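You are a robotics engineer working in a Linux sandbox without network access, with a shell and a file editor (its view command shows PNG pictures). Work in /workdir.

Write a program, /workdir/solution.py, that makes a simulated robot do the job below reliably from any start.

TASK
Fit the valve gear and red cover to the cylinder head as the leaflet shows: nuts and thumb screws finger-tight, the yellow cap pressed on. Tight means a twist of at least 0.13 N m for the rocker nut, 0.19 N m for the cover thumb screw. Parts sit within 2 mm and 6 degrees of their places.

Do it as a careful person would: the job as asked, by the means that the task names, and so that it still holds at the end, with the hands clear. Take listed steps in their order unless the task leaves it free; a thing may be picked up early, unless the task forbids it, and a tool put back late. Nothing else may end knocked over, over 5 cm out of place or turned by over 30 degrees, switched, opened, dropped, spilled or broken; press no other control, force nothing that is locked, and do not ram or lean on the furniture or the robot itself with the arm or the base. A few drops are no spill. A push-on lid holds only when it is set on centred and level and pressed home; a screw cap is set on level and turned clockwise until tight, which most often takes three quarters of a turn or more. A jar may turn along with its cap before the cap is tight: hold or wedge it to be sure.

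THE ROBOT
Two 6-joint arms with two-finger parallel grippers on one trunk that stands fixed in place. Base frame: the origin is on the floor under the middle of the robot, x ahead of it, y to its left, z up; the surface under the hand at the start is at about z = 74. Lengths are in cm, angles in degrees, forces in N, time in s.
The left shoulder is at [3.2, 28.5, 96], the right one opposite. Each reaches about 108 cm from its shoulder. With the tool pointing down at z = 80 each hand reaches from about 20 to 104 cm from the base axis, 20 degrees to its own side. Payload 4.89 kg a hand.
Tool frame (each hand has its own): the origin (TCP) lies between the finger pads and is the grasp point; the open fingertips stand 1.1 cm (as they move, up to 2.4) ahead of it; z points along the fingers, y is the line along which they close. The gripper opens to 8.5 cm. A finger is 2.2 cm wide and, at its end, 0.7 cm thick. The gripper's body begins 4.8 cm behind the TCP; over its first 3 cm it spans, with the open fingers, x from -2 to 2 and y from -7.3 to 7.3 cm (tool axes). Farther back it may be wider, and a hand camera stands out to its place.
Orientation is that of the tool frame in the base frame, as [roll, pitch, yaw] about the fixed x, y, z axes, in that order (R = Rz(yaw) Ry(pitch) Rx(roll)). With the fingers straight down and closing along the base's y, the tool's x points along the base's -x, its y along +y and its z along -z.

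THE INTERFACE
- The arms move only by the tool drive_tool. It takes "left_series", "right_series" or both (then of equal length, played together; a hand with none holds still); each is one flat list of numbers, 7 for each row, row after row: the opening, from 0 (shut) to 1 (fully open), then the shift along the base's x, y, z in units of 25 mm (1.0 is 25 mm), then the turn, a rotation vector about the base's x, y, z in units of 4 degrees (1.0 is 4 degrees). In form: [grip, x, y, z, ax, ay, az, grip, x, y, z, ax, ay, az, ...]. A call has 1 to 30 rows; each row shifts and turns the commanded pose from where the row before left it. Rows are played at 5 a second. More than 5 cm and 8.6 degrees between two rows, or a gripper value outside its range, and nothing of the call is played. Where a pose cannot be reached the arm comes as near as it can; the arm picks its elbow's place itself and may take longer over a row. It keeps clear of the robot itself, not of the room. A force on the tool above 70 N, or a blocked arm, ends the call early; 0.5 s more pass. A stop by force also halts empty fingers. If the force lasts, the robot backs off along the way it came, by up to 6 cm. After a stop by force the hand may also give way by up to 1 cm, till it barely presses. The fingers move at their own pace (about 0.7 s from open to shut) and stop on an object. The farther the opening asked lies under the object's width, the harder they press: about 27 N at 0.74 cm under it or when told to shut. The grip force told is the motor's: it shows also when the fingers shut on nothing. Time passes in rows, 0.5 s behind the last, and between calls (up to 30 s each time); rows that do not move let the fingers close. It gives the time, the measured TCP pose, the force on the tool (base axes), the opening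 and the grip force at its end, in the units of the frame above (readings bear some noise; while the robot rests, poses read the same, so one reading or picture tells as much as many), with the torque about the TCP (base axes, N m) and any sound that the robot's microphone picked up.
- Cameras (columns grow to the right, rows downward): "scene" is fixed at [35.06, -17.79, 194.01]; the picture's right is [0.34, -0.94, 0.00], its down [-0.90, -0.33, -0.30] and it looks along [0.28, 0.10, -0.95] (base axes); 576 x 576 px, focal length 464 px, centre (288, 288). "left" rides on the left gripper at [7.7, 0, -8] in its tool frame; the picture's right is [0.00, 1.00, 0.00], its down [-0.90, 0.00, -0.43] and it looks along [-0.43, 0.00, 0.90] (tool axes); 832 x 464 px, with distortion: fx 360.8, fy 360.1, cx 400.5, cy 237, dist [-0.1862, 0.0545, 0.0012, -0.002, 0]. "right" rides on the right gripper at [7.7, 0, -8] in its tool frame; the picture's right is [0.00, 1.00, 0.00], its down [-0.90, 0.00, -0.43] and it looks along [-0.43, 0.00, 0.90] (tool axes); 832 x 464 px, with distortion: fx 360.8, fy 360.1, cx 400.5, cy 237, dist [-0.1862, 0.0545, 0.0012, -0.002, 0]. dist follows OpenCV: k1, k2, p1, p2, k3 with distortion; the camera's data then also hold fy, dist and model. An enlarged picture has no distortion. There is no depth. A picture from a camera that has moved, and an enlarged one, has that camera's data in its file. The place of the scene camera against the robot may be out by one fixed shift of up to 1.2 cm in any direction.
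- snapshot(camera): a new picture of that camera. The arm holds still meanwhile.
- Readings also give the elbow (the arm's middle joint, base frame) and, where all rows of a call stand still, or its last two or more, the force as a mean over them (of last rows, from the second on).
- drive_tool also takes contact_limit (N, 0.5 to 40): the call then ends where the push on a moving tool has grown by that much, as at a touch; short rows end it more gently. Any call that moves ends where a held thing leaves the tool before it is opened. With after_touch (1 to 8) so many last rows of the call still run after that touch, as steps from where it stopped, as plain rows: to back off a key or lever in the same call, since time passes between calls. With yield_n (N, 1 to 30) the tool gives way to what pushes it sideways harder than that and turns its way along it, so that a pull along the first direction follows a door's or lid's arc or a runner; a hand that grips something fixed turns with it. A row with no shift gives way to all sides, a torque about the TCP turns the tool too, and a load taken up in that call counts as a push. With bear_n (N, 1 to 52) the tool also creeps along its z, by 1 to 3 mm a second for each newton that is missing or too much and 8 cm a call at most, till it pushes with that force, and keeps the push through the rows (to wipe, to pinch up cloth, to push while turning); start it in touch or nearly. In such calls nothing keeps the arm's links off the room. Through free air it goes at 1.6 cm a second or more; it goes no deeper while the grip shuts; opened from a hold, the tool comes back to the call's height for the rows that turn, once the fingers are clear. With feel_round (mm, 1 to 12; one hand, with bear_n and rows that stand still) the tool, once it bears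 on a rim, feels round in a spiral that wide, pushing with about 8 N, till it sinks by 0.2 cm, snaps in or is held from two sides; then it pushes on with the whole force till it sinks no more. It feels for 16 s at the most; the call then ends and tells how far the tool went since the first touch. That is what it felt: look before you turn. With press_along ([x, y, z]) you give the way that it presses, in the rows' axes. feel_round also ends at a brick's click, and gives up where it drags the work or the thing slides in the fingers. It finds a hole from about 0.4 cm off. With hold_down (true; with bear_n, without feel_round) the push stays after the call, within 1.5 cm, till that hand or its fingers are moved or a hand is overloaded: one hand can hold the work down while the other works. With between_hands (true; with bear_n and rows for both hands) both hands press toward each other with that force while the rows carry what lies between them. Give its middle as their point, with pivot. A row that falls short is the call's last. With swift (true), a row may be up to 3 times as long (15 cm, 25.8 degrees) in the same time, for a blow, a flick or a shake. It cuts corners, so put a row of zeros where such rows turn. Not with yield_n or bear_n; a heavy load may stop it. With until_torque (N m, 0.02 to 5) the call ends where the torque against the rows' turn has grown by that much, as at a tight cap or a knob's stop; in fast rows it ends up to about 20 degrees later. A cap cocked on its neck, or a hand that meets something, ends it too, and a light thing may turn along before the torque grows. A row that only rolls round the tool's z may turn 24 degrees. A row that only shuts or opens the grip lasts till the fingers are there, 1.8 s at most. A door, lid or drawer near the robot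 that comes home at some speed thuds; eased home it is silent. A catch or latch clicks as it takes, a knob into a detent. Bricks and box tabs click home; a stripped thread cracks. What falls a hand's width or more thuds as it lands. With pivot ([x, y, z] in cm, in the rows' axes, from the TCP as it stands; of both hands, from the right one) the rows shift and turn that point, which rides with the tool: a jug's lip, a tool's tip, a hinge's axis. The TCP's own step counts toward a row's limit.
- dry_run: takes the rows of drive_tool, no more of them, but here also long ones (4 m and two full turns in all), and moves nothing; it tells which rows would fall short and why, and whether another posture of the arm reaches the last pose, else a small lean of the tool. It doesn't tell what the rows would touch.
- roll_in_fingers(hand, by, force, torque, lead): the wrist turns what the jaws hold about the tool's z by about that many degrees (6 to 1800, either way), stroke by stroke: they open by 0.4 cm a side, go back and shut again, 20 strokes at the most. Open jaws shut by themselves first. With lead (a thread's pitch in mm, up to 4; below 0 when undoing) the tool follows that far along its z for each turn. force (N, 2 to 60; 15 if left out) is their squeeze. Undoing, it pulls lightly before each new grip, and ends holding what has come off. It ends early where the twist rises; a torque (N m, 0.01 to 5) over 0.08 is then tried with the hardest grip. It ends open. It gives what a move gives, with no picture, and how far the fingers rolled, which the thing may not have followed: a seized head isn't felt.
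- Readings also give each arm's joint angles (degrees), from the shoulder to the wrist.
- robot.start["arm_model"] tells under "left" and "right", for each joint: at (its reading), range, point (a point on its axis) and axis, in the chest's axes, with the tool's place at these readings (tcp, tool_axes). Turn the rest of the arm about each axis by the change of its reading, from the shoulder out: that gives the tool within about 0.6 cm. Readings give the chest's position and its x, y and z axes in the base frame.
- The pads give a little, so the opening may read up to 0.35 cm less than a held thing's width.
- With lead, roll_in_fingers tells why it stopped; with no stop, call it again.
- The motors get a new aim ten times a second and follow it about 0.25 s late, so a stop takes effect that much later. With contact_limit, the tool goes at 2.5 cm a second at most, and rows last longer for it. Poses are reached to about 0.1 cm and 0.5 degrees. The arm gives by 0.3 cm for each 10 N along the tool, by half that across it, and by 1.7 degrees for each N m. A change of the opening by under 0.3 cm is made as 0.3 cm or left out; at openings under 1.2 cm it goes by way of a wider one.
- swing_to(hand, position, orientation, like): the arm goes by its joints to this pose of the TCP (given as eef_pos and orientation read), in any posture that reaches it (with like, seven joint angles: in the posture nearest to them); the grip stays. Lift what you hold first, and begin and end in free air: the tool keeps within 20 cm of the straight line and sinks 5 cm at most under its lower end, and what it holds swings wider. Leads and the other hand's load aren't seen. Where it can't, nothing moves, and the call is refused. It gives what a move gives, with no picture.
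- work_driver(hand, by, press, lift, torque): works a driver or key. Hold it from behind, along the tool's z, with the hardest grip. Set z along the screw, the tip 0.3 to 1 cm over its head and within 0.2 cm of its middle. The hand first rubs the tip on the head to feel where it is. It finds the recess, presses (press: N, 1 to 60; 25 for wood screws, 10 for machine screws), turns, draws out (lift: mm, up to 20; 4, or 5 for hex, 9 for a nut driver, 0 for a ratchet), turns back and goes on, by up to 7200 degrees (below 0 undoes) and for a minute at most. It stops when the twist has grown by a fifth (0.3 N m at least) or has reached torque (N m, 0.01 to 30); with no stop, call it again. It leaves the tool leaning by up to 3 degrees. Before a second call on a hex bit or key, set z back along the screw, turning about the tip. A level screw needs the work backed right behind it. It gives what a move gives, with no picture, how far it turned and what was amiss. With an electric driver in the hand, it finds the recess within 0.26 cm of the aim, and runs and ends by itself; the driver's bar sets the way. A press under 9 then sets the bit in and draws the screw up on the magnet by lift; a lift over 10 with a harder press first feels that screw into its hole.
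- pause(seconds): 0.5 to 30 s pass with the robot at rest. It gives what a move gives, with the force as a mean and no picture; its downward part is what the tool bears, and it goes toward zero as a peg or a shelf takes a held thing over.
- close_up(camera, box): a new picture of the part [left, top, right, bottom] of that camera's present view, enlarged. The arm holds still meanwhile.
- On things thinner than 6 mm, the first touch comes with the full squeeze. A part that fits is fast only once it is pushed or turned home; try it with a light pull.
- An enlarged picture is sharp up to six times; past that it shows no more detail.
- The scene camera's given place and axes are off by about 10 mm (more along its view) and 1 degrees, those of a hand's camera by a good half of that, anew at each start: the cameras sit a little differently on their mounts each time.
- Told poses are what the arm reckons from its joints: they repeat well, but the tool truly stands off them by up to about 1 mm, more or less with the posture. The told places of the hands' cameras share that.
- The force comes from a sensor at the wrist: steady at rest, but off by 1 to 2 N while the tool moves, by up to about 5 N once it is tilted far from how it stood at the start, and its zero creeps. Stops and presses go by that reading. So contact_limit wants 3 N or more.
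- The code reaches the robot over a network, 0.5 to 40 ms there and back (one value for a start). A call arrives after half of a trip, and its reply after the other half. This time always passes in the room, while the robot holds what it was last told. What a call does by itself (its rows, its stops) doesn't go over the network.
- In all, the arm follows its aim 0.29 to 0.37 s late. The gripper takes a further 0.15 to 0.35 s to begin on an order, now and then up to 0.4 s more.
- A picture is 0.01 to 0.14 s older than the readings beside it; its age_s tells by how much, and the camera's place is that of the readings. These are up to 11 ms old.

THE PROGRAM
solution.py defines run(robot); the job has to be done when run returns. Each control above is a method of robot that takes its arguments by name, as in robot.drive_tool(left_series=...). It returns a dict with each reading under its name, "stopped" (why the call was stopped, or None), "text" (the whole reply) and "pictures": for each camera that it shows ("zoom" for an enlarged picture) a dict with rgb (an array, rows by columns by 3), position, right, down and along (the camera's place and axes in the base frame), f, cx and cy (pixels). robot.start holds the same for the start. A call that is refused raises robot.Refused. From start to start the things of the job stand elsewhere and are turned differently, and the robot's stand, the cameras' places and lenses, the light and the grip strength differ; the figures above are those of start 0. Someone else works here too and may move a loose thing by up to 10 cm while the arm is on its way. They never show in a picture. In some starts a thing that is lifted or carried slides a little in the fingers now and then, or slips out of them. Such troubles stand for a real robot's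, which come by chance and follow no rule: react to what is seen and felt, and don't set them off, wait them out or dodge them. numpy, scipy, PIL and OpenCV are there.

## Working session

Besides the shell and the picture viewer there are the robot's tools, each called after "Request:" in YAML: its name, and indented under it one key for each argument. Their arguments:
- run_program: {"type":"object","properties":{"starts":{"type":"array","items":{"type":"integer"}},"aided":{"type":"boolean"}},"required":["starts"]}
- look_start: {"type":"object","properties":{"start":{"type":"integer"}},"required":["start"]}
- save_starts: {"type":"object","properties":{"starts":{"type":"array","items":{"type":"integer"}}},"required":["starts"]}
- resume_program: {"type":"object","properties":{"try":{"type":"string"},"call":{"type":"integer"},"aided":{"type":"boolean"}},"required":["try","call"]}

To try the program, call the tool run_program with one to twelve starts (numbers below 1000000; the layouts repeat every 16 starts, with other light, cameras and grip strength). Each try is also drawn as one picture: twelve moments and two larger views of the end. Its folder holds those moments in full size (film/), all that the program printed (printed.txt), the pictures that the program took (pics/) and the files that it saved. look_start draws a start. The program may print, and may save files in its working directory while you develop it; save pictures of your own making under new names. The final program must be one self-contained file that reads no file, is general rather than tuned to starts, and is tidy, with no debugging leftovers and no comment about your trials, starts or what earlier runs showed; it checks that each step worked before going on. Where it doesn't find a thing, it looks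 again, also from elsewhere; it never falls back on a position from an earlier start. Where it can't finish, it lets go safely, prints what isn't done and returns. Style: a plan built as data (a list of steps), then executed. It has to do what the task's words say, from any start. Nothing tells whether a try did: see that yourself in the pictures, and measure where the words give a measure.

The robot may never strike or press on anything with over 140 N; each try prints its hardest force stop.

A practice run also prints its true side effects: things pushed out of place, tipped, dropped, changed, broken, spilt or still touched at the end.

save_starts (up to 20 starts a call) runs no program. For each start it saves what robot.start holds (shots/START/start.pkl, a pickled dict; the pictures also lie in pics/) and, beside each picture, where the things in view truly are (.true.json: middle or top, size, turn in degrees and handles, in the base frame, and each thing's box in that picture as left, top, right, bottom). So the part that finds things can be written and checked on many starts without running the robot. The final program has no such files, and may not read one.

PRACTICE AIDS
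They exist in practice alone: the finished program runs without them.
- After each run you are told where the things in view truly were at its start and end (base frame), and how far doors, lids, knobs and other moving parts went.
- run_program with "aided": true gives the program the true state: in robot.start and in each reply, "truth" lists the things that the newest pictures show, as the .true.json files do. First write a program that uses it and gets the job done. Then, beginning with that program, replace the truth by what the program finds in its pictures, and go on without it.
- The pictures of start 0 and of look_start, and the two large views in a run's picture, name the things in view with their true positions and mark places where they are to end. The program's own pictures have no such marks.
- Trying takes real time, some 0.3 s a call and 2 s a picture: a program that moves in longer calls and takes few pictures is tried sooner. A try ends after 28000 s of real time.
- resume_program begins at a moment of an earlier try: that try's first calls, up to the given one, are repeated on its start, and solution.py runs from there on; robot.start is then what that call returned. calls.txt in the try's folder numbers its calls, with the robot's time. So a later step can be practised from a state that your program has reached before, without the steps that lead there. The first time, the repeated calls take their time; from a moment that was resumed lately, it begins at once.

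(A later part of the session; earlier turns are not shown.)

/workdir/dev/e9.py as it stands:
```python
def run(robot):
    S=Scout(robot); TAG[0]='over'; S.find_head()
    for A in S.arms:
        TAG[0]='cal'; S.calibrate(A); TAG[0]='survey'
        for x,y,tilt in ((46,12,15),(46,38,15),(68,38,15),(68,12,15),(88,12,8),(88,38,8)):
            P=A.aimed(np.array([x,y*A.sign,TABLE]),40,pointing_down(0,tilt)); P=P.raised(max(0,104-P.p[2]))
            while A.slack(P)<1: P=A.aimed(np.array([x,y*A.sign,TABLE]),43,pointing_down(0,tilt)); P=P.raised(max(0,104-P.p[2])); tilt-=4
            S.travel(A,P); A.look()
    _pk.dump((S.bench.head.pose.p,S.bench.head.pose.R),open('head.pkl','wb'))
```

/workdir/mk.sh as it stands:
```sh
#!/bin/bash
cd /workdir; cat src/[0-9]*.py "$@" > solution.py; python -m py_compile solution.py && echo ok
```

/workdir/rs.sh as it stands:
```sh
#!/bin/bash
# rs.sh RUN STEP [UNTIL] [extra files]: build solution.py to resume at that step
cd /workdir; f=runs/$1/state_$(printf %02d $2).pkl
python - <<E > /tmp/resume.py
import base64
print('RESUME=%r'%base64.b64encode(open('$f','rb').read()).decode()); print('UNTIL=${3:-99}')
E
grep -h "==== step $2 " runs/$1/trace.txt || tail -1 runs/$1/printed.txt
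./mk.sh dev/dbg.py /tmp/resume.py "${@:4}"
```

Request:
resume_program:
  try: "017_start2"
  call: 253
  aided: true

```text
start 2: the program ran to its end; ended at 1668 s after 403 calls; force stops 0; side effects: none; picture: runs/018_start2/film.png
truly, at the start (base frame, cm): pushrod middle [78.0, 41.0, 78.2], turned -90.0 degrees; rocker arm middle [80.5, 11.7, 74.7], turned -167.0 degrees; pivot collar middle [72.0, 41.1, 74.5], turned 80.0 degrees; pushrod middle [78.0, 37.0, 78.2], turned -90.0 degrees; rocker arm middle [89.7, 31.0, 74.7], turned -65.0 degrees; pivot collar middle [53.0, 15.6, 74.5], turned -124.0 degrees; pushrod middle [78.0, 33.0, 78.2], turned -90.0 degrees; rocker arm middle [58.5, 24.3, 74.7], turned -37.0 degrees; pivot collar middle [62.7, 35.3, 74.5], turned 145.0 degrees; pushrod middle [78.0, 29.0, 78.2], turned -90.0 degrees; rocker arm middle [80.1, -4.0, 74.7], turned 29.0 degrees; pivot collar middle [52.6, -8.9, 74.5], turned 53.0 degrees; rocker cover middle [66.0, -35.1, 78.9], turned -170.0 degrees; rocker nut middle [48.3, 14.6, 74.7], turned -34.0 degrees; rocker nut middle [55.7, -4.0, 74.7], turned -41.0 degrees; rocker nut middle [55.6, 0.1, 74.7], turned -178.0 degrees
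truly, at the end (base frame, cm): pushrod middle [64.2, 9.2, 79.0], turned -105.0 degrees; rocker arm middle [67.2, -0.4, 83.0], turned -90.0 degrees; pivot collar middle [66.6, 9.2, 84.3], turned 65.0 degrees; pushrod middle [64.2, 4.4, 79.0], turned -61.0 degrees; rocker arm middle [67.2, 9.2, 83.0], turned -90.0 degrees; pivot collar middle [66.6, -0.4, 84.3], turned -126.0 degrees; pushrod middle [64.2, -0.4, 79.0], turned -90.0 degrees; rocker arm middle [67.1, 4.5, 83.0], turned -90.0 degrees; pivot collar middle [66.6, 4.4, 84.3], turned 125.0 degrees; pushrod middle [64.3, -5.2, 79.0], turned -90.0 degrees; rocker arm middle [67.2, -5.2, 83.0], turned -90.0 degrees; pivot collar middle [66.6, -5.2, 84.3], turned 69.0 degrees; rocker cover middle [67.0, 2.0, 84.7], turned -90.0 degrees; rocker nut middle [66.6, 4.4, 85.5], turned -82.0 degrees; rocker nut middle [66.6, -5.2, 85.5], turned -20.0 degrees; rocker nut middle [66.6, -0.4, 85.5], turned 160.0 degrees
view 16
inspect rocker [-0.09  0.02  0.15] 0.3 [0.48 1.  ]
step 7 rocker call 339 view 25
there is no way to take a rocker
inspect rocker [-0.06  0.02  0.14] 0.3 [0.46 1.  ]
step 8 collar call 422 view 50
inspect collar [0.   0.01 0.02] 0.0 [0.73 0.92]
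step 9 collar call 449 view 59
inspect collar [ 0.06 -0.04  0.01] 0.0 [0.72 0.92]
step 10 collar call 476 view 68
inspect collar [ 0.02 -0.04  0.04] -0.0 [0.75 0.92]
step 11 collar call 500 view 77
inspect collar [ 0.04 -0.03  0.02] 0.0 [0.73 0.92]
step 12 nut call 522 view 84
roll [66.63 -5.21 87.86] ['chest axes: [[1.0, 0.0, 0.0], [0.0, 1.0, 0.0], [0.0, 0.0, 1.0]]', 'fingers rolled: 1060.0', 'strokes: 7']
roll [66.54 -5.22 87.61] ['chest axes: [[1.0, 0.0, 0.0], [0.0, 1.0, 0.0], [0.0, 0.0, 1.0]]', 'fingers rolled: 900.0', 'strokes: 6']
roll [66.6  -5.21 87.58] ['fingers rolled: 202.0', 'strokes: 4', 'stopped: the twist at the wrist rose to the torque asked for']
inspect nut [0.03 0.02 0.06] -4.5 [0.46 1.  ]
step 13 nut call 554 view 95
roll [66.59 -0.44 87.73] ['chest axes: [[1.0, 0.0, 0.0], [0.0, 1.0, 0.0], [0.0, 0.0, 1.0]]', 'fingers rolled: 1050.0', 'strokes: 7']
roll [66.57 -0.44 87.52] ['chest axes: [[1.0, 0.0, 0.0], [0.0, 1.0, 0.0], [0.0, 0.0, 1.0]]', 'fingers rolled: 900.0', 'strokes: 6']
roll [66.54 -0.44 87.43] ['fingers rolled: 202.0', 'strokes: 4', 'stopped: the twist at the wrist rose to the torque asked for']
inspect nut [0.02 0.02 0.05] -18.2 [0.5 1. ]
step 14 nut call 583 view 104
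roll [66.54  4.36 87.85] ['chest axes: [[1.0, 0.0, 0.0], [0.0, 1.0, 0.0], [0.0, 0.0, 1.0]]', 'fingers rolled: 1040.0', 'strokes: 7']
roll [66.61  4.35 87.5 ] ['chest axes: [[1.0, 0.0, 0.0], [0.0, 1.0, 0.0], [0.0, 0.0, 1.0]]', 'fingers rolled: 900.0', 'strokes: 6']
roll [66.6   4.35 87.49] ['fingers rolled: 228.0', 'strokes: 4', 'stopped: the twist at the wrist rose to the torque asked for']
inspect nut [-0.    0.04  0.03] -2.2 [0.4 1. ]
step 15 nut call 606 view 111
roll [66.64  9.17 87.87] ['chest axes: [[1.0, 0.0, 0.0], [0.0, 1.0, 0.0], [0.0, 0.0, 1.0]]', 'fingers rolled: 1050.0', 'strokes: 7']
roll [66.64  9.24 87.63] ['chest axes: [[1.0, 0.0, 0.0], [0.0, 1.0, 0.0], [0.0, 0.0, 1.0]]', 'fingers rolled: 900.0', 'strokes: 6']
roll [66.62  9.21 87.6 ] ['fingers rolled: 228.0', 'strokes: 4', 'stopped: the twist at the wrist rose to the torque asked for']
inspect nut [-0.03  0.03  0.02] -5.7 [0.34 1.  ]
step 16 cover call 633 view 118
inspect cover [ 0.01 -0.01  0.01] -0.2 [0.9  0.84]
stopped for debugging at call 656
```

```bash
cd /workdir; head -8 runs/018_start2/printed.txt; sed -n '/==== step 15/,$p' runs/018_start2/trace.txt | cut -c1-230; ./rs.sh 018_start2 17; tail -2 runs/018_start2/calls.txt
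```

```text
step 4 rocker call 253 view 0
inspect rocker [-0.07 -0.    0.14] 0.2 [0.48 1.  ]
step 5 rocker call 282 view 7
inspect rocker [-0.04 -0.02  0.16] -0.2 [0.47 1.  ]
step 6 rocker call 314 view 16
inspect rocker [-0.09  0.02  0.15] 0.3 [0.48 1.  ]
step 7 rocker call 339 view 25
there is no way to take a rocker
==== step 15 nut call 606
607 drive r 1 [0. 0. 0.]  -> [42.0, -56.02, 109.97] [-180.0, -0.2, -180.0] F [0.5, 0.9, -0.6] M [-0.12, 0.04, 0.0] w 2.64  t 1427.9
608 drive l 6 [ 0.   0.  17.5]  -> [66.57, 4.36, 109.99] [179.7, -1.0, -170.0] F [-1.0, 0.6, -1.1] M [-0.09, -0.12, -0.01] w 2.64  t 1429.8
609 drive l 22 [-24.6  51.6   0. ]  -> [42.04, 55.95, 109.98] [179.9, -0.2, -180.0] F [-0.7, 0.4, -1.2] M [-0.05, -0.08, 0.0] w 2.64  t 1434.8
610 drive r 18 [29.  37.8  0. ]  -> [70.87, -18.23, 109.95] [-179.9, -0.2, 174.5] F [0.6, 0.3, -0.9] M [-0.03, 0.04, 0.0] w 2.64  t 1439.1
611 drive r 3 [0.1 0.1 0. ]  -> [71.08, -18.12, 109.97] [-179.9, -0.2, 174.5] F [0.4, 0.2, -0.9] M [-0.02, 0.01, 0.0] w 2.64  t 1440.4
612 drive r 8 [ -0.1  -0.1 -25.4]  -> [70.9, -18.3, 84.59] [-179.9, -0.2, 174.5] F [0.8, 1.0, -0.6] M [-0.12, 0.08, 0.01] w 2.64  t 1442.7
  view 111 sight
    fit nut [ 70.99 -18.2   74.  ] yaw -36.7 axis [0. 0. 1.] moved [ 0.03 -0.03  0.  ] edges 0.83
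614 drive r 14 [ 0.1  0.1 -5.5] {'contact_limit': 8} -> [71.03, -18.18, 79.11] [-179.9, -0.2, 173.4] F [0.7, 0.6, -0.6] M [-0.08, 0.06, -0.01] w 2.64  t 1446.4
  view 112 sight
    fit nut [ 71.   -18.21  74.  ] yaw -36.7 axis [0. 0. 1.] moved [ 0.01 -0.01  0.  ] edges 0.85
616 drive r 2 [0. 0. 0.]  -> [71.03, -18.18, 79.12] [-179.9, -0.2, 173.4] F [0.7, 0.6, -0.4] M [-0.09, 0.06, -0.01] w 2.64  t 1447.7
617 drive r 9 [ 0.   0.  -2.5] {'contact_limit': 5} -> [71.01, -18.16, 76.59] [-179.9, -0.2, 173.4] F [0.6, 0.7, -0.7] M [-0.09, 0.04, 0.01] w 2.64  t 1450.1
618 drive r 2 [0. 0. 0.]  -> [71.01, -18.17, 76.61] [-179.9, -0.2, 173.4] F [0.6, 0.8, -0.6] M [-0.11, 0.04, 0.01] w 2.64  t 1451.2
  view 113 sight
    fit nut [ 70.99 -18.21  74.  ] yaw -36.9 axis [0. 0. 1.] moved [-0.  0.  0.] edges 0.83
620 drive r 1 [0. 0. 0.]  -> [71.01, -18.16, 76.61] [-179.9, -0.2, 173.4] F [0.4, 0.7, -0.6] M [-0.08, 0.02, 0.0] w 1.68  t 1452.7
621 drive r 6 [0. 0. 6.]  -> [71.01, -18.18, 82.53] [-179.9, -0.2, 173.4] F [0.4, 0.9, -0.9] M [-0.12, 0.02, -0.01] w 1.68  t 1454.6
  view 114 sight_load
    fit nut [ 70.99 -18.16  79.94] yaw -36.4 axis [-0.  0.  1.] moved [-0.    0.02  0.02] edges 0.70
623 drive r 6 [0.  0.  9.1]  -> [71.04, -18.16, 91.63] [-179.9, -0.2, 173.4] F [0.5, 0.6, -1.2] M [-0.07, 0.02, 0.0] w 1.68  t 1456.7
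624 drive r 12 [-4.4 27.3  0. ]  -> [66.62, 9.11, 91.67] [-179.9, -0.4, -150.6] F [0.9, 0.5, -0.8] M [-0.07, 0.09, 0.0] w 1.68  t 1459.8
625 drive r 3 [ 0.   0.1 -2. ]  -> [66.63, 9.24, 89.66] [-179.9, -0.4, -150.6] F [0.7, 0.4, -0.6] M [-0.05, 0.05, 0.01] w 1.68  t 1461.0
  view 115 sight_load
    fit nut [66.6   9.24 87.08] yaw -1.1 axis [-0. -0.  1.] moved [ 0.   -0.01  0.01] edges 0.28
  view 116 sight_work
    fit cylinder head [67.03  2.02 79.78] yaw -0.0 axis [0. 0. 1.] moved [0.07 0.05 0.08] edges 0.45
628 drive r 10 [ 0.  0. -2.] {'contact_limit': 5} -> [66.64, 9.22, 88.18] [-179.8, -0.4, -150.6] F [0.4, 0.4, 0.4] M [-0.06, 0.01, 0.0] w 1.68 stopped in row 10 (right hand): the force on the tool change t 1464.2
629 roll_ r 1 [0. 0. 0.] {'by': 1800, 'force': 15, 'torque': 0.2, 'lead': 1.25} -> [66.64, 9.17, 87.87] [-179.2, 0.1, 59.6] F [0.7, 0.6, -0.7] M [-0.05, 0.06, 0.0] w 2.61  t 1527.9
630 roll_ r 1 [0. 0. 0.] {'by': 1800, 'force': 15, 'torque': 0.2, 'lead': 1.25} -> [66.64, 9.24, 87.63] [-179.7, -0.6, 59.3] F [0.6, 0.8, -0.4] M [-0.1, 0.04, -0.01] w 2.61  t 1589.1
631 roll_ r 1 [0. 0. 0.] {'by': 1800, 'force': 15, 'torque': 0.2, 'lead': 1.25} -> [66.62, 9.21, 87.6] [179.6, 0.1, -110.3] F [1.2, 0.7, -0.8] M [-0.09, 0.13, -0.01] w 2.64 the twist at the wrist rose to the torque asked for t 162
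632 drive r 6 [0. 0. 5.]  -> [66.62, 9.23, 92.62] [179.6, 0.1, -110.3] F [1.0, 0.8, -1.2] M [-0.09, 0.11, -0.01] w 2.64  t 1625.7
  view 117 inspect
    fit nut [66.61  9.25 84.8 ] yaw -5.7 axis [0. 0. 1.] moved [-0.03  0.03  0.02] edges 0.34
==== step 16 cover call 633
634 drive r 1 [0. 0. 0.]  -> [66.62, 9.23, 92.61] [179.6, 0.1, -110.3] F [0.8, 0.8, -1.3] M [-0.1, 0.09, -0.01] w 4.22  t 1627.3
635 drive r 25 [ -0.6 -44.3   0. ]  -> [65.95, -35.12, 92.57] [179.9, 0.0, 145.7] F [0.9, 0.7, -0.5] M [-0.09, 0.11, -0.01] w 4.22  t 1633.0
636 drive r 3 [ 0.1  0.  -0.7]  -> [66.1, -35.2, 91.89] [179.9, 0.0, 145.7] F [0.5, 0.7, -0.3] M [-0.08, 0.05, 0.02] w 4.22  t 1634.3
  view 118 sight
    fit cover [ 66.03 -35.11  74.  ] yaw -79.6 axis [0. 0. 1.] moved [0.07 0.01 0.  ] edges 0.92
638 drive r 14 [-0.1  0.1 -5.5] {'contact_limit': 8} -> [65.99, -35.1, 86.38] [179.9, 0.0, 145.7] F [0.7, 0.7, -0.3] M [-0.08, 0.06, 0.0] w 4.22  t 1638.0
  view 119 sight
    fit cover [ 66.04 -35.1   74.  ] yaw -79.6 axis [0. 0. 1.] moved [0.01 0.   0.  ] edges 0.89
640 drive r 2 [0. 0. 0.]  -> [65.99, -35.1, 86.38] [179.9, 0.0, 145.7] F [0.9, 0.7, -0.1] M [-0.09, 0.1, 0.0] w 4.22  t 1639.4
641 drive r 9 [ 0.   0.  -2.5] {'contact_limit': 5} -> [65.93, -35.05, 83.83] [179.9, 0.0, 145.7] F [0.7, 0.6, -0.2] M [-0.08, 0.08, -0.01] w 4.22  t 1641.8
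642 drive r 2 [0. 0. 0.]  -> [65.92, -35.05, 83.84] [179.9, 0.0, 145.7] F [0.6, 0.7, -0.4] M [-0.08, 0.07, 0.0] w 4.22  t 1642.9
  view 120 sight
    fit cover [ 66.   -35.12  74.  ] yaw -79.6 axis [0. 0. 1.] moved [ 0.03 -0.02  0.  ] edges 0.89
644 drive r 1 [0. 0. 0.]  -> [65.91, -35.05, 83.85] [-180.0, 0.0, 145.4] F [1.9, 0.0, -0.4] M [-0.17, 0.23, 0.11] w 3.27  t 1645.0
645 drive r 6 [0. 0. 6.]  -> [65.94, -35.05, 89.8] [179.9, 0.0, 145.3] F [0.7, 0.8, -5.5] M [-0.1, 0.07, 0.0] w 3.27  t 1646.8
  view 121 sight_load
    fit cover [ 66.07 -35.02  79.99] yaw -79.6 axis [-0.   -0.01  1.  ] moved [0.03 0.08 0.04] edges 0.87
647 drive r 5 [0.  0.  7.8]  -> [65.93, -35.05, 97.6] [179.9, 0.0, 145.3] F [1.0, 0.7, -4.9] M [-0.08, 0.11, -0.01] w 3.27  t 1648.8
648 drive r 20 [ 1. 37.  0.]  -> [67.0, 2.06, 97.59] [-179.8, -0.2, -135.2] F [0.9, 0.3, -5.3] M [-0.03, 0.08, -0.01] w 3.27  t 1653.5
649 drive r 3 [ 0.  -0.1  0. ]  -> [67.02, 1.94, 97.65] [-179.8, -0.1, -135.3] F [1.1, 0.7, -5.2] M [-0.11, 0.12, -0.01] w 3.27  t 1654.8
  view 122 sight_load
    fit cover [67.04  2.03 87.84] yaw -0.2 axis [ 0. -0.  1.] moved [0. 0. 0.] edges 0.88
  view 123 sight_work
    fit cylinder head [67.03  2.02 79.78] yaw -0.0 axis [0. 0. 1.] moved [0. 0. 0.] edges 0.00
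652 drive r 30 [ 0.    0.   -5.93] {'contact_limit': 5} -> [67.02, 1.97, 91.65] [-179.8, -0.2, -135.3] F [1.1, 0.7, -5.0] M [-0.09, 0.11, 0.0] w 3.27  t 1661.9
653 drive r 13 [ 0.    0.   -2.57] {'contact_limit': 5} -> [66.96, 1.92, 89.66] [-179.9, -0.1, -135.2] F [0.8, 0.5, -2.2] M [-0.1, 0.22, 0.01] w 3.27 stopped in row 13 (right hand): the force on the tool change t 1665.0
654 drive r 1 [0. 0. 0.]  -> [66.96, 1.92, 89.67] [-179.8, -0.1, -135.2] F [1.1, 0.6, -0.6] M [-0.07, 0.11, -0.01] w 4.16  t 1666.2
655 drive r 6 [0. 0. 5.]  -> [66.98, 1.94, 94.66] [-179.8, -0.1, -135.2] F [0.9, 0.7, -0.9] M [-0.1, 0.11, -0.01] w 4.16  t 1668.1
  view 124 inspect
    fit cover [67.04  2.02 79.79] yaw -0.2 axis [0. 0. 1.] moved [ 0.01 -0.01  0.01] edges 0.90
stopped for debugging at call 656
ok
655 1668.1 s drive_tool
656 1668.2 s close_up
```

```bash
cd /workdir; ls -l --time-style=full-iso runs/01[4-8]*/{printed.txt,solution.py,log.pkl} | awk '{print $5,$7,$9}' | cut -c1-80; ls -l --time-style=full-iso dev/dbg.py dev/e9.py rs.sh| awk '{print $7,$9}'; ls -l --time-style=full-iso runs/018_start2 | awk '{print $7,$9}'
```

```text
18100979 19:33:16.739862954 runs/014_start10/log.pkl
198 19:32:58.623863768 runs/014_start10/printed.txt
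40000 19:31:12.411570589 runs/014_start10/solution.py
18814157 19:33:26.091862534 runs/014_start3/log.pkl
216 19:33:09.443863282 runs/014_start3/printed.txt
40000 19:31:12.604294570 runs/014_start3/solution.py
18884430 19:37:07.299852600 runs/015_start0/log.pkl
211 19:36:48.319853453 runs/015_start0/printed.txt
40000 19:34:39.319859246 runs/015_start0/solution.py
18944701 19:37:00.443852908 runs/015_start1/log.pkl
210 19:36:40.143853820 runs/015_start1/printed.txt
40000 19:34:38.843400245 runs/015_start1/solution.py
22125122 19:36:57.875853023 runs/015_start11/log.pkl
875 19:36:59.131852967 runs/015_start11/printed.txt
40000 19:34:12.268669409 runs/015_start11/solution.py
16272096 19:36:28.163854358 runs/015_start12/log.pkl
205 19:36:08.775855228 runs/015_start12/printed.txt
40000 19:34:11.161180382 runs/015_start12/solution.py
21500359 19:36:32.967854142 runs/015_start13/log.pkl
212 19:36:13.891854999 runs/015_start13/printed.txt
40000 19:34:12.117881093 runs/015_start13/solution.py
16636198 19:37:33.439851426 runs/015_start2/log.pkl
211 19:37:17.107852160 runs/015_start2/printed.txt
40000 19:35:13.614796178 runs/015_start2/solution.py
16330605 19:36:59.460384044 runs/015_start4/log.pkl
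211 19:36:40.299853813 runs/015_start4/printed.txt
40000 19:34:37.912742297 runs/015_start4/solution.py
17124582 19:37:25.931851763 runs/015_start5/log.pkl
216 19:37:08.363852552 runs/015_start5/printed.txt
40000 19:35:08.238517586 runs/015_start5/solution.py
20090935 19:37:03.198323996 runs/015_start6/log.pkl
880 19:37:04.151852742 runs/015_start6/printed.txt
40000 19:34:11.911109534 runs/015_start6/solution.py
21476710 19:37:08.759852535 runs/015_start7/log.pkl
216 19:36:49.379853405 runs/015_start7/printed.txt
40000 19:34:38.685667441 runs/015_start7/solution.py
21128685 19:37:34.555851376 runs/015_start8/log.pkl
212 19:37:17.675852134 runs/015_start8/printed.txt
40000 19:35:13.768072750 runs/015_start8/solution.py
17732218 19:37:28.243851660 runs/015_start9/log.pkl
212 19:37:10.935852437 runs/015_start9/printed.txt
40000 19:35:12.053041627 runs/015_start9/solution.py
19914966 19:40:10.175844387 runs/016_start14/log.pkl
215 19:39:54.051845112 runs/016_start14/printed.txt
40000 19:38:02.343790618 runs/016_start14/solution.py
17934375 19:40:21.839843864 runs/016_start15/log.pkl
217 19:40:05.115844615 runs/016_start15/printed.txt
40000 19:38:01.543193246 runs/016_start15/solution.py
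72538730 20:44:22.647671377 runs/017_start2/log.pkl
562 20:44:22.795671371 runs/017_start2/printed.txt
72742 20:31:10.801634972 runs/017_start2/solution.py
56182471 21:10:00.015602336 runs/018_start2/log.pkl
2686 21:10:00.123602331 runs/018_start2/printed.txt
90102 20:46:37.367911223 runs/018_start2/solution.py
20:30:19.547709240 dev/dbg.py
19:28:58.879874535 dev/e9.py
20:30:19.551709240 rs.sh
 
00:00:00.000000000 calls.txt
21:11:17.375598862 film
00:00:00.000000000 film.png
21:10:00.071602333 fits.pkl
21:10:00.015602336 log.pkl
21:09:59.954792034 pics
21:10:00.123602331 printed.txt
20:46:37.367911223 solution.py
20:50:52.583653866 state_04.pkl
20:51:45.772569036 state_05.pkl
20:52:29.712404106 state_06.pkl
20:53:02.155648047 state_07.pkl
20:55:33.351641257 state_08.pkl
20:56:20.375639145 state_09.pkl
20:57:06.039637094 state_10.pkl
20:57:43.064236062 state_11.pkl
20:58:16.615633925 state_12.pkl
21:01:31.903625155 state_13.pkl
21:04:44.611616500 state_14.pkl
21:07:12.448147641 state_15.pkl
21:09:26.791603828 state_16.pkl
21:10:00.123602331 state_17.pkl
21:10:00.119602331 trace.txt
```

```bash
cd /workdir; cat > /tmp/u.py <<'EOF'
PLAN=PLAN[16:]
EOF
./mk.sh dev/dbg.py /tmp/u.py
```

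```text
ok
```

Request:
run_program:
  starts: [1,4,14]
  aided: true

```text
start 1: the program crashed; ended at 2352 s after 1118 calls; force stops 0; side effects: none; picture: runs/019_start1/film.png
truly, at the start (base frame, cm): pushrod middle [73.6, 25.1, 78.2], turned -85.0 degrees; rocker arm middle [46.7, 6.1, 74.7], turned 145.0 degrees; pivot collar middle [53.5, 10.3, 74.5], turned -3.0 degrees; pushrod middle [74.0, 21.1, 78.2], turned -85.0 degrees; rocker arm middle [94.1, 26.1, 74.7], turned 144.0 degrees; pivot collar middle [50.8, -0.6, 74.5], turned 97.0 degrees; pushrod middle [74.3, 17.1, 78.2], turned -85.0 degrees; rocker arm middle [66.0, 13.5, 74.7], turned 148.0 degrees; pivot collar middle [45.7, -10.9, 74.5], turned 158.0 degrees; pushrod middle [74.7, 13.1, 78.2], turned -85.0 degrees; rocker arm middle [55.9, 30.5, 74.7], turned -52.0 degrees; pivot collar middle [48.9, -15.8, 74.5], turned 7.0 degrees; rocker cover middle [63.9, -44.6, 78.9], turned 31.0 degrees; rocker nut middle [51.6, -24.3, 74.7], turned -145.0 degrees; rocker nut middle [42.0, -26.4, 74.7], turned 171.0 degrees; rocker nut middle [47.8, -19.6, 74.7], turned 26.0 degrees
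truly, at the end (base frame, cm): pushrod middle [73.6, 25.1, 78.2], turned -85.0 degrees; rocker arm middle [46.7, 6.1, 74.7], turned 145.0 degrees; pivot collar middle [53.5, 10.3, 74.5], turned -3.0 degrees; pushrod middle [74.0, 21.1, 78.2], turned -85.0 degrees; rocker arm middle [94.1, 26.1, 74.7], turned 144.0 degrees; pivot collar middle [50.8, -0.6, 74.5], turned 97.0 degrees; pushrod middle [74.3, 17.1, 78.2], turned -85.0 degrees; rocker arm middle [66.0, 13.5, 74.7], turned 148.0 degrees; pivot collar middle [45.7, -10.9, 74.5], turned 158.0 degrees; pushrod middle [74.7, 13.1, 78.2], turned -85.0 degrees; rocker arm middle [55.9, 30.5, 74.7], turned -52.0 degrees; pivot collar middle [48.9, -15.8, 74.5], turned 7.0 degrees; rocker cover middle [62.0, -8.0, 84.7], turned 90.0 degrees; rocker nut middle [51.6, -24.3, 74.7], turned -145.0 degrees; rocker nut middle [42.0, -26.4, 74.7], turned 171.0 degrees; rocker nut middle [47.8, -19.6, 74.7], turned 26.0 degrees
step 0 cover call 133 view 39
the cover slipped out of the right hand
inspect cover [ 0.03 -0.05  0.01] -0.0 [0.85 0.92]
step 1 thumb screw call 228 view 65
roll [ 61.96 -17.62  90.51] ['chest axes: [[1.0, 0.0, 0.0], [0.0, 1.0, 0.0], [0.0, 0.0, 1.0]]', 'fingers rolled: 1040.0', 'strokes: 7']
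roll [ 62.   -17.58  90.47] ['chest axes: [[1.0, 0.0, 0.0], [0.0, 1.0, 0.0], [0.0, 0.0, 1.0]]', 'fingers rolled: 900.0', 'strokes: 6']
roll [ 62.05 -17.56  90.46] ['fingers rolled: 226.0', 'strokes: 4', 'stopped: the twist at the wrist rose to the torque asked for']
inspect thumb screw [0.06 0.08 0.12] 0.0 [0.2 0. ]
step 2 thumb screw call 266 view 75
the thumb screw does not go into its place
roll [61.99  1.68 90.4 ] ['chest axes: [[1.0, 0.0, 0.0], [0.0, 1.0, 0.0], [0.0, 0.0, 1.0]]', 'fingers rolled: 1020.0', 'strokes: 7']
roll [61.99  1.64 90.2 ] ['chest axes: [[1.0, 0.0, 0.0], [0.0, 1.0, 0.0], [0.0, 0.0, 1.0]]', 'fingers rolled: 910.0', 'strokes: 6']
roll [61.97  1.62 90.13] ['fingers rolled: 251.0', 'strokes: 4', 'stopped: the twist at the wrist rose to the torque asked for']
inspect thumb screw [-0.01  0.08  0.13] -0.0 [0.09 0.  ]
step 3 cap call 405 view 116
the cap does not go into its place
the cap does not go into its place
the cap does not go into its place
the cap does not go into its place
the cap does not go into its place
the cap does not go into its place
the cap does not go into its place
the cap does not go into its place
Traceback (most recent call last):
  File "solution.py", line 1519, in run
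    else: _run(robot)
          ~~~~^^^^^^^
  File "solution.py", line 1441, in run
    fitter.fit(step)
    ~~~~~~~~~~^^^^^^
  File "solution.py", line 1509, in _w
    return _fit(self,step)
  File "solution.py", line 1407, in fit
    raise Trouble("too many tries")
<run_path>.Trouble: too many tries

start 4: the program crashed; ended at 430 s after 225 calls; force stops 0; side effects: none; picture: runs/019_start4/film.png
truly, at the start (base frame, cm): pushrod middle [73.0, 46.0, 78.2], turned -90.0 degrees; rocker arm middle [66.7, 29.9, 74.7], turned 177.0 degrees; pivot collar middle [52.2, 30.8, 74.5], turned 111.0 degrees; pushrod middle [73.0, 42.0, 78.2], turned -90.0 degrees; rocker arm middle [49.5, 6.2, 74.7], turned 69.0 degrees; pivot collar middle [74.0, 17.8, 74.5], turned -29.0 degrees; pushrod middle [73.0, 38.0, 78.2], turned -90.0 degrees; rocker arm middle [74.8, 8.5, 74.7], turned -170.0 degrees; pivot collar middle [50.5, 17.0, 74.5], turned 90.0 degrees; pushrod middle [73.0, 34.0, 78.2], turned -90.0 degrees; rocker arm middle [47.4, 43.0, 74.7], turned -151.0 degrees; pivot collar middle [58.3, 26.7, 74.5], turned 124.0 degrees; rocker cover middle [68.9, -26.6, 78.9], turned -100.0 degrees; rocker nut middle [51.4, -35.3, 74.7], turned 77.0 degrees; rocker nut middle [54.4, -19.7, 74.7], turned -140.0 degrees; rocker nut middle [43.3, -16.0, 74.7], turned -160.0 degrees
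truly, at the end (base frame, cm): pushrod middle [73.0, 46.0, 78.2], turned -90.0 degrees; rocker arm middle [66.7, 29.9, 74.7], turned 177.0 degrees; pivot collar middle [52.2, 30.8, 74.5], turned 111.0 degrees; pushrod middle [73.0, 42.0, 78.2], turned -90.0 degrees; rocker arm middle [49.5, 6.2, 74.7], turned 69.0 degrees; pivot collar middle [74.0, 17.8, 74.5], turned -29.0 degrees; pushrod middle [73.0, 38.0, 78.2], turned -90.0 degrees; rocker arm middle [74.8, 8.5, 74.7], turned -170.0 degrees; pivot collar middle [50.5, 17.0, 74.5], turned 90.0 degrees; pushrod middle [73.0, 34.0, 78.2], turned -90.0 degrees; rocker arm middle [47.4, 43.0, 74.7], turned -151.0 degrees; pivot collar middle [58.3, 26.7, 74.5], turned 124.0 degrees; rocker cover middle [62.0, 6.9, 84.7], turned -90.0 degrees; rocker nut middle [51.4, -35.3, 74.7], turned 77.0 degrees; rocker nut middle [54.4, -19.7, 74.7], turned -140.0 degrees; rocker nut middle [43.3, -16.0, 74.7], turned -160.0 degrees
step 0 cover call 131 view 39
inspect cover [ 0.   -0.06  0.  ] 0.2 [0.84 1.  ]
step 1 thumb screw call 156 view 46
the thumb screw does not go into its place
Traceback (most recent call last):
  File "solution.py", line 1398, in fit
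    if self.attempt(step):
       ~~~~~~~~~~~~^^^^^^
  File "solution.py", line 1381, in attempt
    self.insert(way.arm, step)
    ~~~~~~~~~~~^^^^^^^^^^^^^^^
  File "solution.py", line 1322, in insert
    raise Trouble(f"the {step.shape.name} does not go into its place")
<run_path>.Trouble: the thumb screw does not go into its place

During handling of the above exception, another exception occurred:

Traceback (most recent call last):
  File "solution.py", line 1519, in run
    else: _run(robot)
          ~~~~^^^^^^^
  File "solution.py", line 1441, in run
    fitter.fit(step)
    ~~~~~~~~~~^^^^^^
  File "solution.py", line 1509, in _w
    return _fit(self,step)
  File "solution.py", line 1405, in fit
    self.recover()
    ~~~~~~~~~~~~^^
  File "solution.py", line 1393, in recover
    self.set_aside(arm)
    ~~~~~~~~~~~~~~^^^^^
  File "solution.py", line 1260, in set_aside
    self.travel(arm, (goal @ arm.load.pose.inverse()).raised(3))
    ~~~~~~~~~~~^^^^^^^^^^^^^^^^^^^^^^^^^^^^^^^^^^^^^^^^^^^^^^^^^
  File "solution.py", line 969, in travel
    self.follow(arm, goal)
    ~~~~~~~~~~~^^^^^^^^^^^
  File "solution.py", line 974, in follow
    arm.go(stop, step=3.0 if arm.load else 4.5)
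    ~~~~~~^^^^^^^^^^^^^^^^^^^^^^^^^^^^^^^^^^^^^
  File "solution.py", line 758, in go
    if not self.move(goal, step, rest, **options) or np.linalg.norm(self.pose.p - goal.p) > 1:
           ~~~~~~~~~^^^^^^^^^^^^^^^^^^^^^^^^^^^^^
  File "solution.py", line 754, in move
    return self.drive(self.between(self.aim, goal, step) + [goal] * rest, **options)
           ~~~~~~~~~~^^^^^^^^^^^^^^^^^^^^^^^^^^^^^^^^^^^^^^^^^^^^^^^^^^^^^^^^^^^^^^^
  File "solution.py", line 746, in drive
    raise Trouble(f"the {dropped.shape.name if dropped else 'load'} slipped out of the {self.side} hand")
<run_path>.Trouble: the thumb screw slipped out of the left hand

start 14: the program crashed; ended at 1819 s after 748 calls; force stops 0; side effects: none; picture: runs/019_start14/film.png
truly, at the start (base frame, cm): pushrod middle [73.0, 36.0, 78.2], turned -90.0 degrees; rocker arm middle [89.8, 38.7, 74.7], turned -5.0 degrees; pivot collar middle [73.3, 5.3, 74.5], turned 16.0 degrees; pushrod middle [73.0, 32.0, 78.2], turned -90.0 degrees; rocker arm middle [52.6, 18.0, 74.7], turned 74.0 degrees; pivot collar middle [50.5, 28.9, 74.5], turned 63.0 degrees; pushrod middle [73.0, 28.0, 78.2], turned -90.0 degrees; rocker arm middle [49.4, 0.9, 74.7], turned 126.0 degrees; pivot collar middle [64.1, 35.7, 74.5], turned -138.0 degrees; pushrod middle [73.0, 24.0, 78.2], turned -90.0 degrees; rocker arm middle [85.6, 29.2, 74.7], turned 37.0 degrees; pivot collar middle [44.9, -8.4, 74.5], turned -117.0 degrees; rocker cover middle [69.2, -39.7, 78.9], turned 148.0 degrees; rocker nut middle [55.9, -23.8, 74.7], turned 59.0 degrees; rocker nut middle [46.5, -14.9, 74.7], turned 131.0 degrees; rocker nut middle [72.2, -10.4, 74.7], turned -178.0 degrees
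truly, at the end (base frame, cm): pushrod middle [73.0, 36.0, 78.2], turned -90.0 degrees; rocker arm middle [89.8, 38.7, 74.7], turned -5.0 degrees; pivot collar middle [73.3, 5.3, 74.5], turned 16.0 degrees; pushrod middle [73.0, 32.0, 78.2], turned -90.0 degrees; rocker arm middle [52.6, 18.0, 74.7], turned 74.0 degrees; pivot collar middle [50.5, 28.9, 74.5], turned 63.0 degrees; pushrod middle [73.0, 28.0, 78.2], turned -90.0 degrees; rocker arm middle [49.4, 0.9, 74.7], turned 126.0 degrees; pivot collar middle [64.1, 35.7, 74.5], turned -138.0 degrees; pushrod middle [73.0, 24.0, 78.2], turned -90.0 degrees; rocker arm middle [85.6, 29.2, 74.7], turned 37.0 degrees; pivot collar middle [44.9, -8.4, 74.5], turned -117.0 degrees; rocker cover middle [62.0, -3.1, 84.7], turned -90.0 degrees; rocker nut middle [55.9, -23.8, 74.7], turned 59.0 degrees; rocker nut middle [46.5, -14.9, 74.7], turned 131.0 degrees; rocker nut middle [72.2, -10.4, 74.7], turned -178.0 degrees
step 0 cover call 131 view 40
inspect cover [ 0.03 -0.02  0.06] -0.2 [0.85 0.83]
step 1 thumb screw call 156 view 47
the thumb screw slipped out of the left hand
roll [ 61.9  -12.61  90.26] ['chest axes: [[1.0, 0.0, 0.0], [0.0, 1.0, 0.0], [0.0, 0.0, 1.0]]', 'fingers rolled: 1090.0', 'strokes: 7']
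roll [ 61.91 -12.59  90.2 ] ['chest axes: [[1.0, 0.0, 0.0], [0.0, 1.0, 0.0], [0.0, 0.0, 1.0]]', 'fingers rolled: 900.0', 'strokes: 6']
roll [ 61.95 -12.61  90.22] ['fingers rolled: 181.0', 'strokes: 4', 'stopped: the twist at the wrist rose to the torque asked for']
inspect thumb screw [0.07 0.03 0.13] -0.0 [0.14 0.  ]
step 2 thumb screw call 266 view 77
the thumb screw does not go into its place
roll [61.95  6.57 90.46] ['chest axes: [[1.0, 0.0, 0.0], [0.0, 1.0, 0.0], [0.0, 0.0, 1.0]]', 'fingers rolled: 1020.0', 'strokes: 7']
roll [61.94  6.59 90.35] ['chest axes: [[1.0, 0.0, 0.0], [0.0, 1.0, 0.0], [0.0, 0.0, 1.0]]', 'fingers rolled: 900.0', 'strokes: 6']
roll [61.98  6.62 90.33] ['fingers rolled: 250.0', 'strokes: 4', 'stopped: the twist at the wrist rose to the torque asked for']
inspect thumb screw [0.   0.1  0.14] -0.0 [0.11 0.  ]
step 3 cap call 421 view 128
a cap is not where it was
a cap lies a little elsewhere
a cap is not where it was
a cap lies a little elsewhere
a cap is not where it was
a cap is not where it was
a cap is not where it was
a cap lies a little elsewhere
Traceback (most recent call last):
  File "solution.py", line 1519, in run
    else: _run(robot)
          ~~~~^^^^^^^
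  File "solution.py", line 1441, in run
    fitter.fit(step)
    ~~~~~~~~~~^^^^^^
  File "solution.py", line 1509, in _w
    return _fit(self,step)
  File "solution.py", line 1407, in fit
    raise Trouble("too many tries")
<run_path>.Trouble: too many tries
```

```bash
cd /workdir; sed -n '/==== step 1/,/==== step 2/p' runs/019_start1/trace.txt | sed 's/ M \[[^]]*\]//' | cut -c1-200 | tail -42; echo; sed -n '/==== step 3/,$p' runs/019_start1/trace.txt | sed 's/ M \[[^]]*\]//' | cut -c1-220 | sed -n 18,42p
```

```text
    fit thumb screw [60.87 16.7  74.19] yaw -168.7 axis [-0.96 -0.19  0.18] moved [-0.01  0.07 -0.01] edges 0.64
235 drive r 2 [-0.1  0.  -0.1]  -> [51.77, 14.89, 79.71] [179.8, -46.0, 11.8] F [-1.0, 0.3, 2.7] w 3.65  t 435.4
236 drive r 9 [ 0.   0.  -2.5] {'contact_limit': 5} -> [51.77, 14.91, 77.17] [179.8, -46.0, 11.8] F [-0.3, 0.4, 2.6] w 3.65  t 437.9
237 drive r 2 [0. 0. 0.]  -> [51.77, 14.91, 77.17] [179.8, -46.0, 11.8] F [-0.1, 0.9, 2.3] w 3.65  t 439.0
  view 67 sight
    fit thumb screw [61.21 16.75 74.18] yaw -168.8 axis [-0.97 -0.19  0.17] moved [ 0.07  0.09 -0.  ] edges 0.64
239 drive r 1 [0. 0. 0.]  -> [51.77, 14.91, 77.18] [179.8, -46.0, 11.8] F [-0.6, 1.0, 2.4] w 2.62  t 440.7
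240 drive r 6 [0. 0. 6.]  -> [51.77, 14.88, 83.13] [179.8, -46.0, 11.8] F [-1.1, 0.6, 2.2] w 2.62  t 442.6
  view 68 sight_load
    fit thumb screw [61.24 16.82 80.19] yaw -168.5 axis [-0.97 -0.2   0.15] moved [-0.01  0.11 -0.2 ] edges 0.58
242 drive r 8 [ 0.   0.  17.6]  -> [51.75, 14.9, 100.74] [179.8, -46.0, 11.8] F [-1.3, 0.4, 1.2] w 2.62  t 446.1
243 drive r 30 [  8.61 -31.84   0.  ]  -> [60.42, -16.91, 100.74] [-175.6, 35.1, -156.5] F [-0.6, 0.6, 1.3] w 2.62  t 452.8
244 drive r 3 [ 0.29 -1.06  0.  ]  -> [60.76, -17.99, 100.73] [180.0, 35.1, -163.7] F [-0.4, 0.6, 1.5] w 2.62  t 454.1
245 drive r 3 [-0.1  0.   0. ]  -> [60.65, -17.99, 100.71] [180.0, 35.1, -163.7] F [-0.7, 1.0, 1.3] w 2.62  t 455.4
246 drive r 3 [ 0.   0.  -1.9]  -> [60.63, -17.97, 98.85] [180.0, 35.1, -163.7] F [-0.4, 0.6, 1.9] w 2.62  t 456.7
  view 69 sight_load
    fit thumb screw [ 61.98 -17.49  88.84] yaw 15.2 axis [ 0.   -0.01  1.  ] moved [ 0.    0.08 -0.  ] edges 0.40
  view 70 sight_work
    fit cover [62.02 -8.02 79.81] yaw -0.0 axis [0. 0. 1.] moved [ 0.01 -0.04  0.05] edges 0.82
249 drive r 3 [0. 0. 0.]  -> [60.63, -17.96, 98.84] [-178.6, 35.0, -162.9] F [-0.2, 0.5, 1.8] w 2.62  t 459.4
  view 71 sight_load
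    fit thumb screw [ 62.03 -17.67  88.83] yaw 15.2 axis [-0.    0.01  1.  ] moved [0.01 0.01 0.  ] edges 0.45
  view 72 sight_work
    fit cover [62.02 -8.03 79.81] yaw -0.0 axis [0. 0. 1.] moved [-0.   -0.01 -0.  ] edges 0.82
252 drive r 30 [ 0.    0.   -5.93] {'contact_limit': 5} -> [60.63, -17.94, 92.86] [-178.6, 35.1, -162.9] F [-0.1, 0.4, 1.9] w 2.62  t 467.8
253 drive r 14 [ 0.    0.   -2.77] {'contact_limit': 5} -> [60.51, -17.97, 90.44] [-178.7, 35.1, -163.0] F [-0.4, 0.0, 3.2] w 2.62 stopped in row 14 (right hand): the force on the tool change t 471.2
254 drive r 1 [0. 0. 0.]  -> [60.62, -17.99, 90.46] [-178.7, 35.1, -163.0] F [-0.3, 0.9, 2.6] w 3.52  t 472.5
255 drive r 6 [0. 0. 6.]  -> [60.62, -17.98, 96.42] [-178.7, 35.1, -163.0] F [-0.3, 0.3, 1.3] w 3.52  t 474.4
256 drive r 8 [1.4 0.4 0. ]  -> [61.96, -17.54, 96.52] [180.0, -0.1, 180.0] F [-0.9, 0.8, 0.6] w 3.52  t 476.7
257 drive r 3 [ 0.1 -0.1 -0.1]  -> [62.15, -17.66, 96.37] [180.0, -0.1, 180.0] F [-0.7, 0.5, -0.1] w 3.52  t 478.0
258 drive r 3 [-0.1  0.  -1.7]  -> [62.02, -17.65, 94.68] [180.0, -0.1, 180.0] F [-0.6, 0.3, 0.5] w 3.52  t 479.3
  view 73 sight_work
    fit cover [62.   -8.03 79.79] yaw -0.3 axis [0. 0. 1.] moved [-0.02  0.   -0.02] edges 0.78
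260 drive r 3 [-0.1  0.   0. ]  -> [61.91, -17.64, 94.67] [180.0, -0.1, 180.0] F [-0.3, 0.7, 0.5] w 3.52  t 480.8
261 drive r 14 [ 0.  0. -4.] {'contact_limit': 5} -> [61.94, -17.61, 90.63] [180.0, 0.0, 180.0] F [-0.5, 0.3, 0.9] w 3.52  t 484.3
262 roll_ r 1 [0. 0. 0.] {'by': 1800, 'force': 15, 'torque': 0.28, 'lead': 1.0} -> [61.96, -17.62, 90.51] [-179.9, 0.1, 40.9] F [-0.3, 0.1, 0.2] w 4.06  t 554.4
263 roll_ r 1 [0. 0. 0.] {'by': 1800, 'force': 15, 'torque': 0.28, 'lead': 1.0} -> [62.0, -17.58, 90.47] [-180.0, 0.0, 41.3] F [-0.4, -0.1, 0.2] w 4.06  t 622.2
264 roll_ r 1 [0. 0. 0.] {'by': 1800, 'force': 15, 'torque': 0.28, 'lead': 1.0} -> [62.05, -17.56, 90.46] [179.3, -0.5, -148.5] F [-1.2, -0.2, 0.4] w 4.03 the twist at the wrist rose to the torque ask
265 drive r 6 [0. 0. 5.]  -> [62.05, -17.54, 95.45] [179.3, -0.5, -148.5] F [-0.5, -0.3, 0.0] w 4.03  t 661.1
  view 74 inspect
    fit thumb screw [ 62.02 -17.55  79.91] yaw -0.3 axis [0. 0. 1.] moved [0.06 0.08 0.12] edges 0.20
==== step 2 thumb screw call 266

    fit cap [ 45.67 -50.72  80.02] yaw -0.2 axis [0. 0. 1.] moved [-0.01 -0.03  0.02] edges 0.76
419 drive r 7 [ 0.   0.  13.1]  -> [45.78, -50.73, 95.57] [-179.9, 0.0, 149.8] F [-0.7, -0.1, -0.1] w 4.61  t 1121.5
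420 drive r 18 [16.3 42.8  0. ]  -> [62.07, -7.97, 95.61] [-179.9, -0.1, 179.5] F [-0.9, -0.6, 0.2] w 4.61  t 1125.8
421 drive r 3 [ 0.   0.  -2.1]  -> [62.09, -7.97, 93.52] [-179.9, -0.1, 179.5] F [-1.4, 0.2, 0.7] w 4.61  t 1127.2
  view 120 sight_load
    fit cap [62.   -8.   91.06] yaw 29.5 axis [0.01 0.   1.  ] moved [-0.01  0.    0.01] edges 0.79
  view 121 sight_work
    fit cover [62.02 -8.02 79.75] yaw -0.3 axis [0. 0. 1.] moved [ 0.02 -0.03 -0.02] edges 0.63
424 drive r 13 [ 0.   0.  -2.6] {'contact_limit': 5} -> [62.09, -7.99, 90.98] [-179.9, 0.0, 179.5] F [-1.2, -0.1, 1.9] w 4.61  t 1130.8
425 drive r 7 [0.  0.  2.5]  -> [62.04, -7.97, 93.43] [-179.9, -0.1, 179.5] F [-0.7, -0.3, -0.3] w 4.61  t 1132.9
426 drive r 3 [0.  0.  2.1]  -> [62.05, -7.99, 95.48] [-179.9, -0.1, 179.5] F [-0.8, -0.5, -0.1] w 4.61  t 1134.3
427 drive r 3 [ 0.  0. -2.]  -> [62.03, -7.99, 93.5] [179.8, 0.2, 179.9] F [-0.7, -0.8, 0.1] w 4.61  t 1135.5
  view 122 sight_load
    fit cap [61.94 -8.   91.04] yaw 29.9 axis [ 0. -0.  1.] moved [-0.01 -0.    0.01] edges 0.79
  view 123 sight_work
    fit cover [62.   -8.01 79.77] yaw -0.3 axis [0. 0. 1.] moved [-0.02  0.01  0.01] edges 0.64
430 drive r 13 [ 0.   0.  -2.6] {'contact_limit': 5} -> [62.07, -7.97, 90.99] [179.9, 0.2, 179.9] F [-0.5, -0.1, 1.9] w 4.61  t 1139.2
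431 drive r 7 [0.  0.  2.5]  -> [62.06, -8.01, 93.4] [179.9, 0.2, 179.9] F [-1.2, -0.5, -0.3] w 4.61  t 1141.3
432 drive r 3 [0.  0.  2.1]  -> [62.06, -8.0, 95.5] [179.9, 0.2, 179.9] F [-1.5, -0.4, -0.1] w 4.61  t 1142.7
433 drive r 3 [ 0.  0. -2.]  -> [62.04, -8.0, 93.52] [179.9, 0.2, 179.9] F [-0.8, 0.1, 0.5] w 4.61  t 1144.0
  view 124 sight_load
    fit cap [61.95 -8.02 91.07] yaw 29.9 axis [ 0. -0.  1.] moved [-0.  0.  0.] edges 0.79
  view 125 sight_work
    fit cover [62.   -8.02 79.72] yaw -0.3 axis [0. 0. 1.] moved [ 0.01 -0.01 -0.04] edges 0.64
436 drive r 13 [ 0.   0.  -2.6] {'contact_limit': 5} -> [62.06, -8.0, 90.98] [179.9, 0.2, 179.9] F [-0.9, -0.7, 3.2] w 4.61  t 1147.7
```

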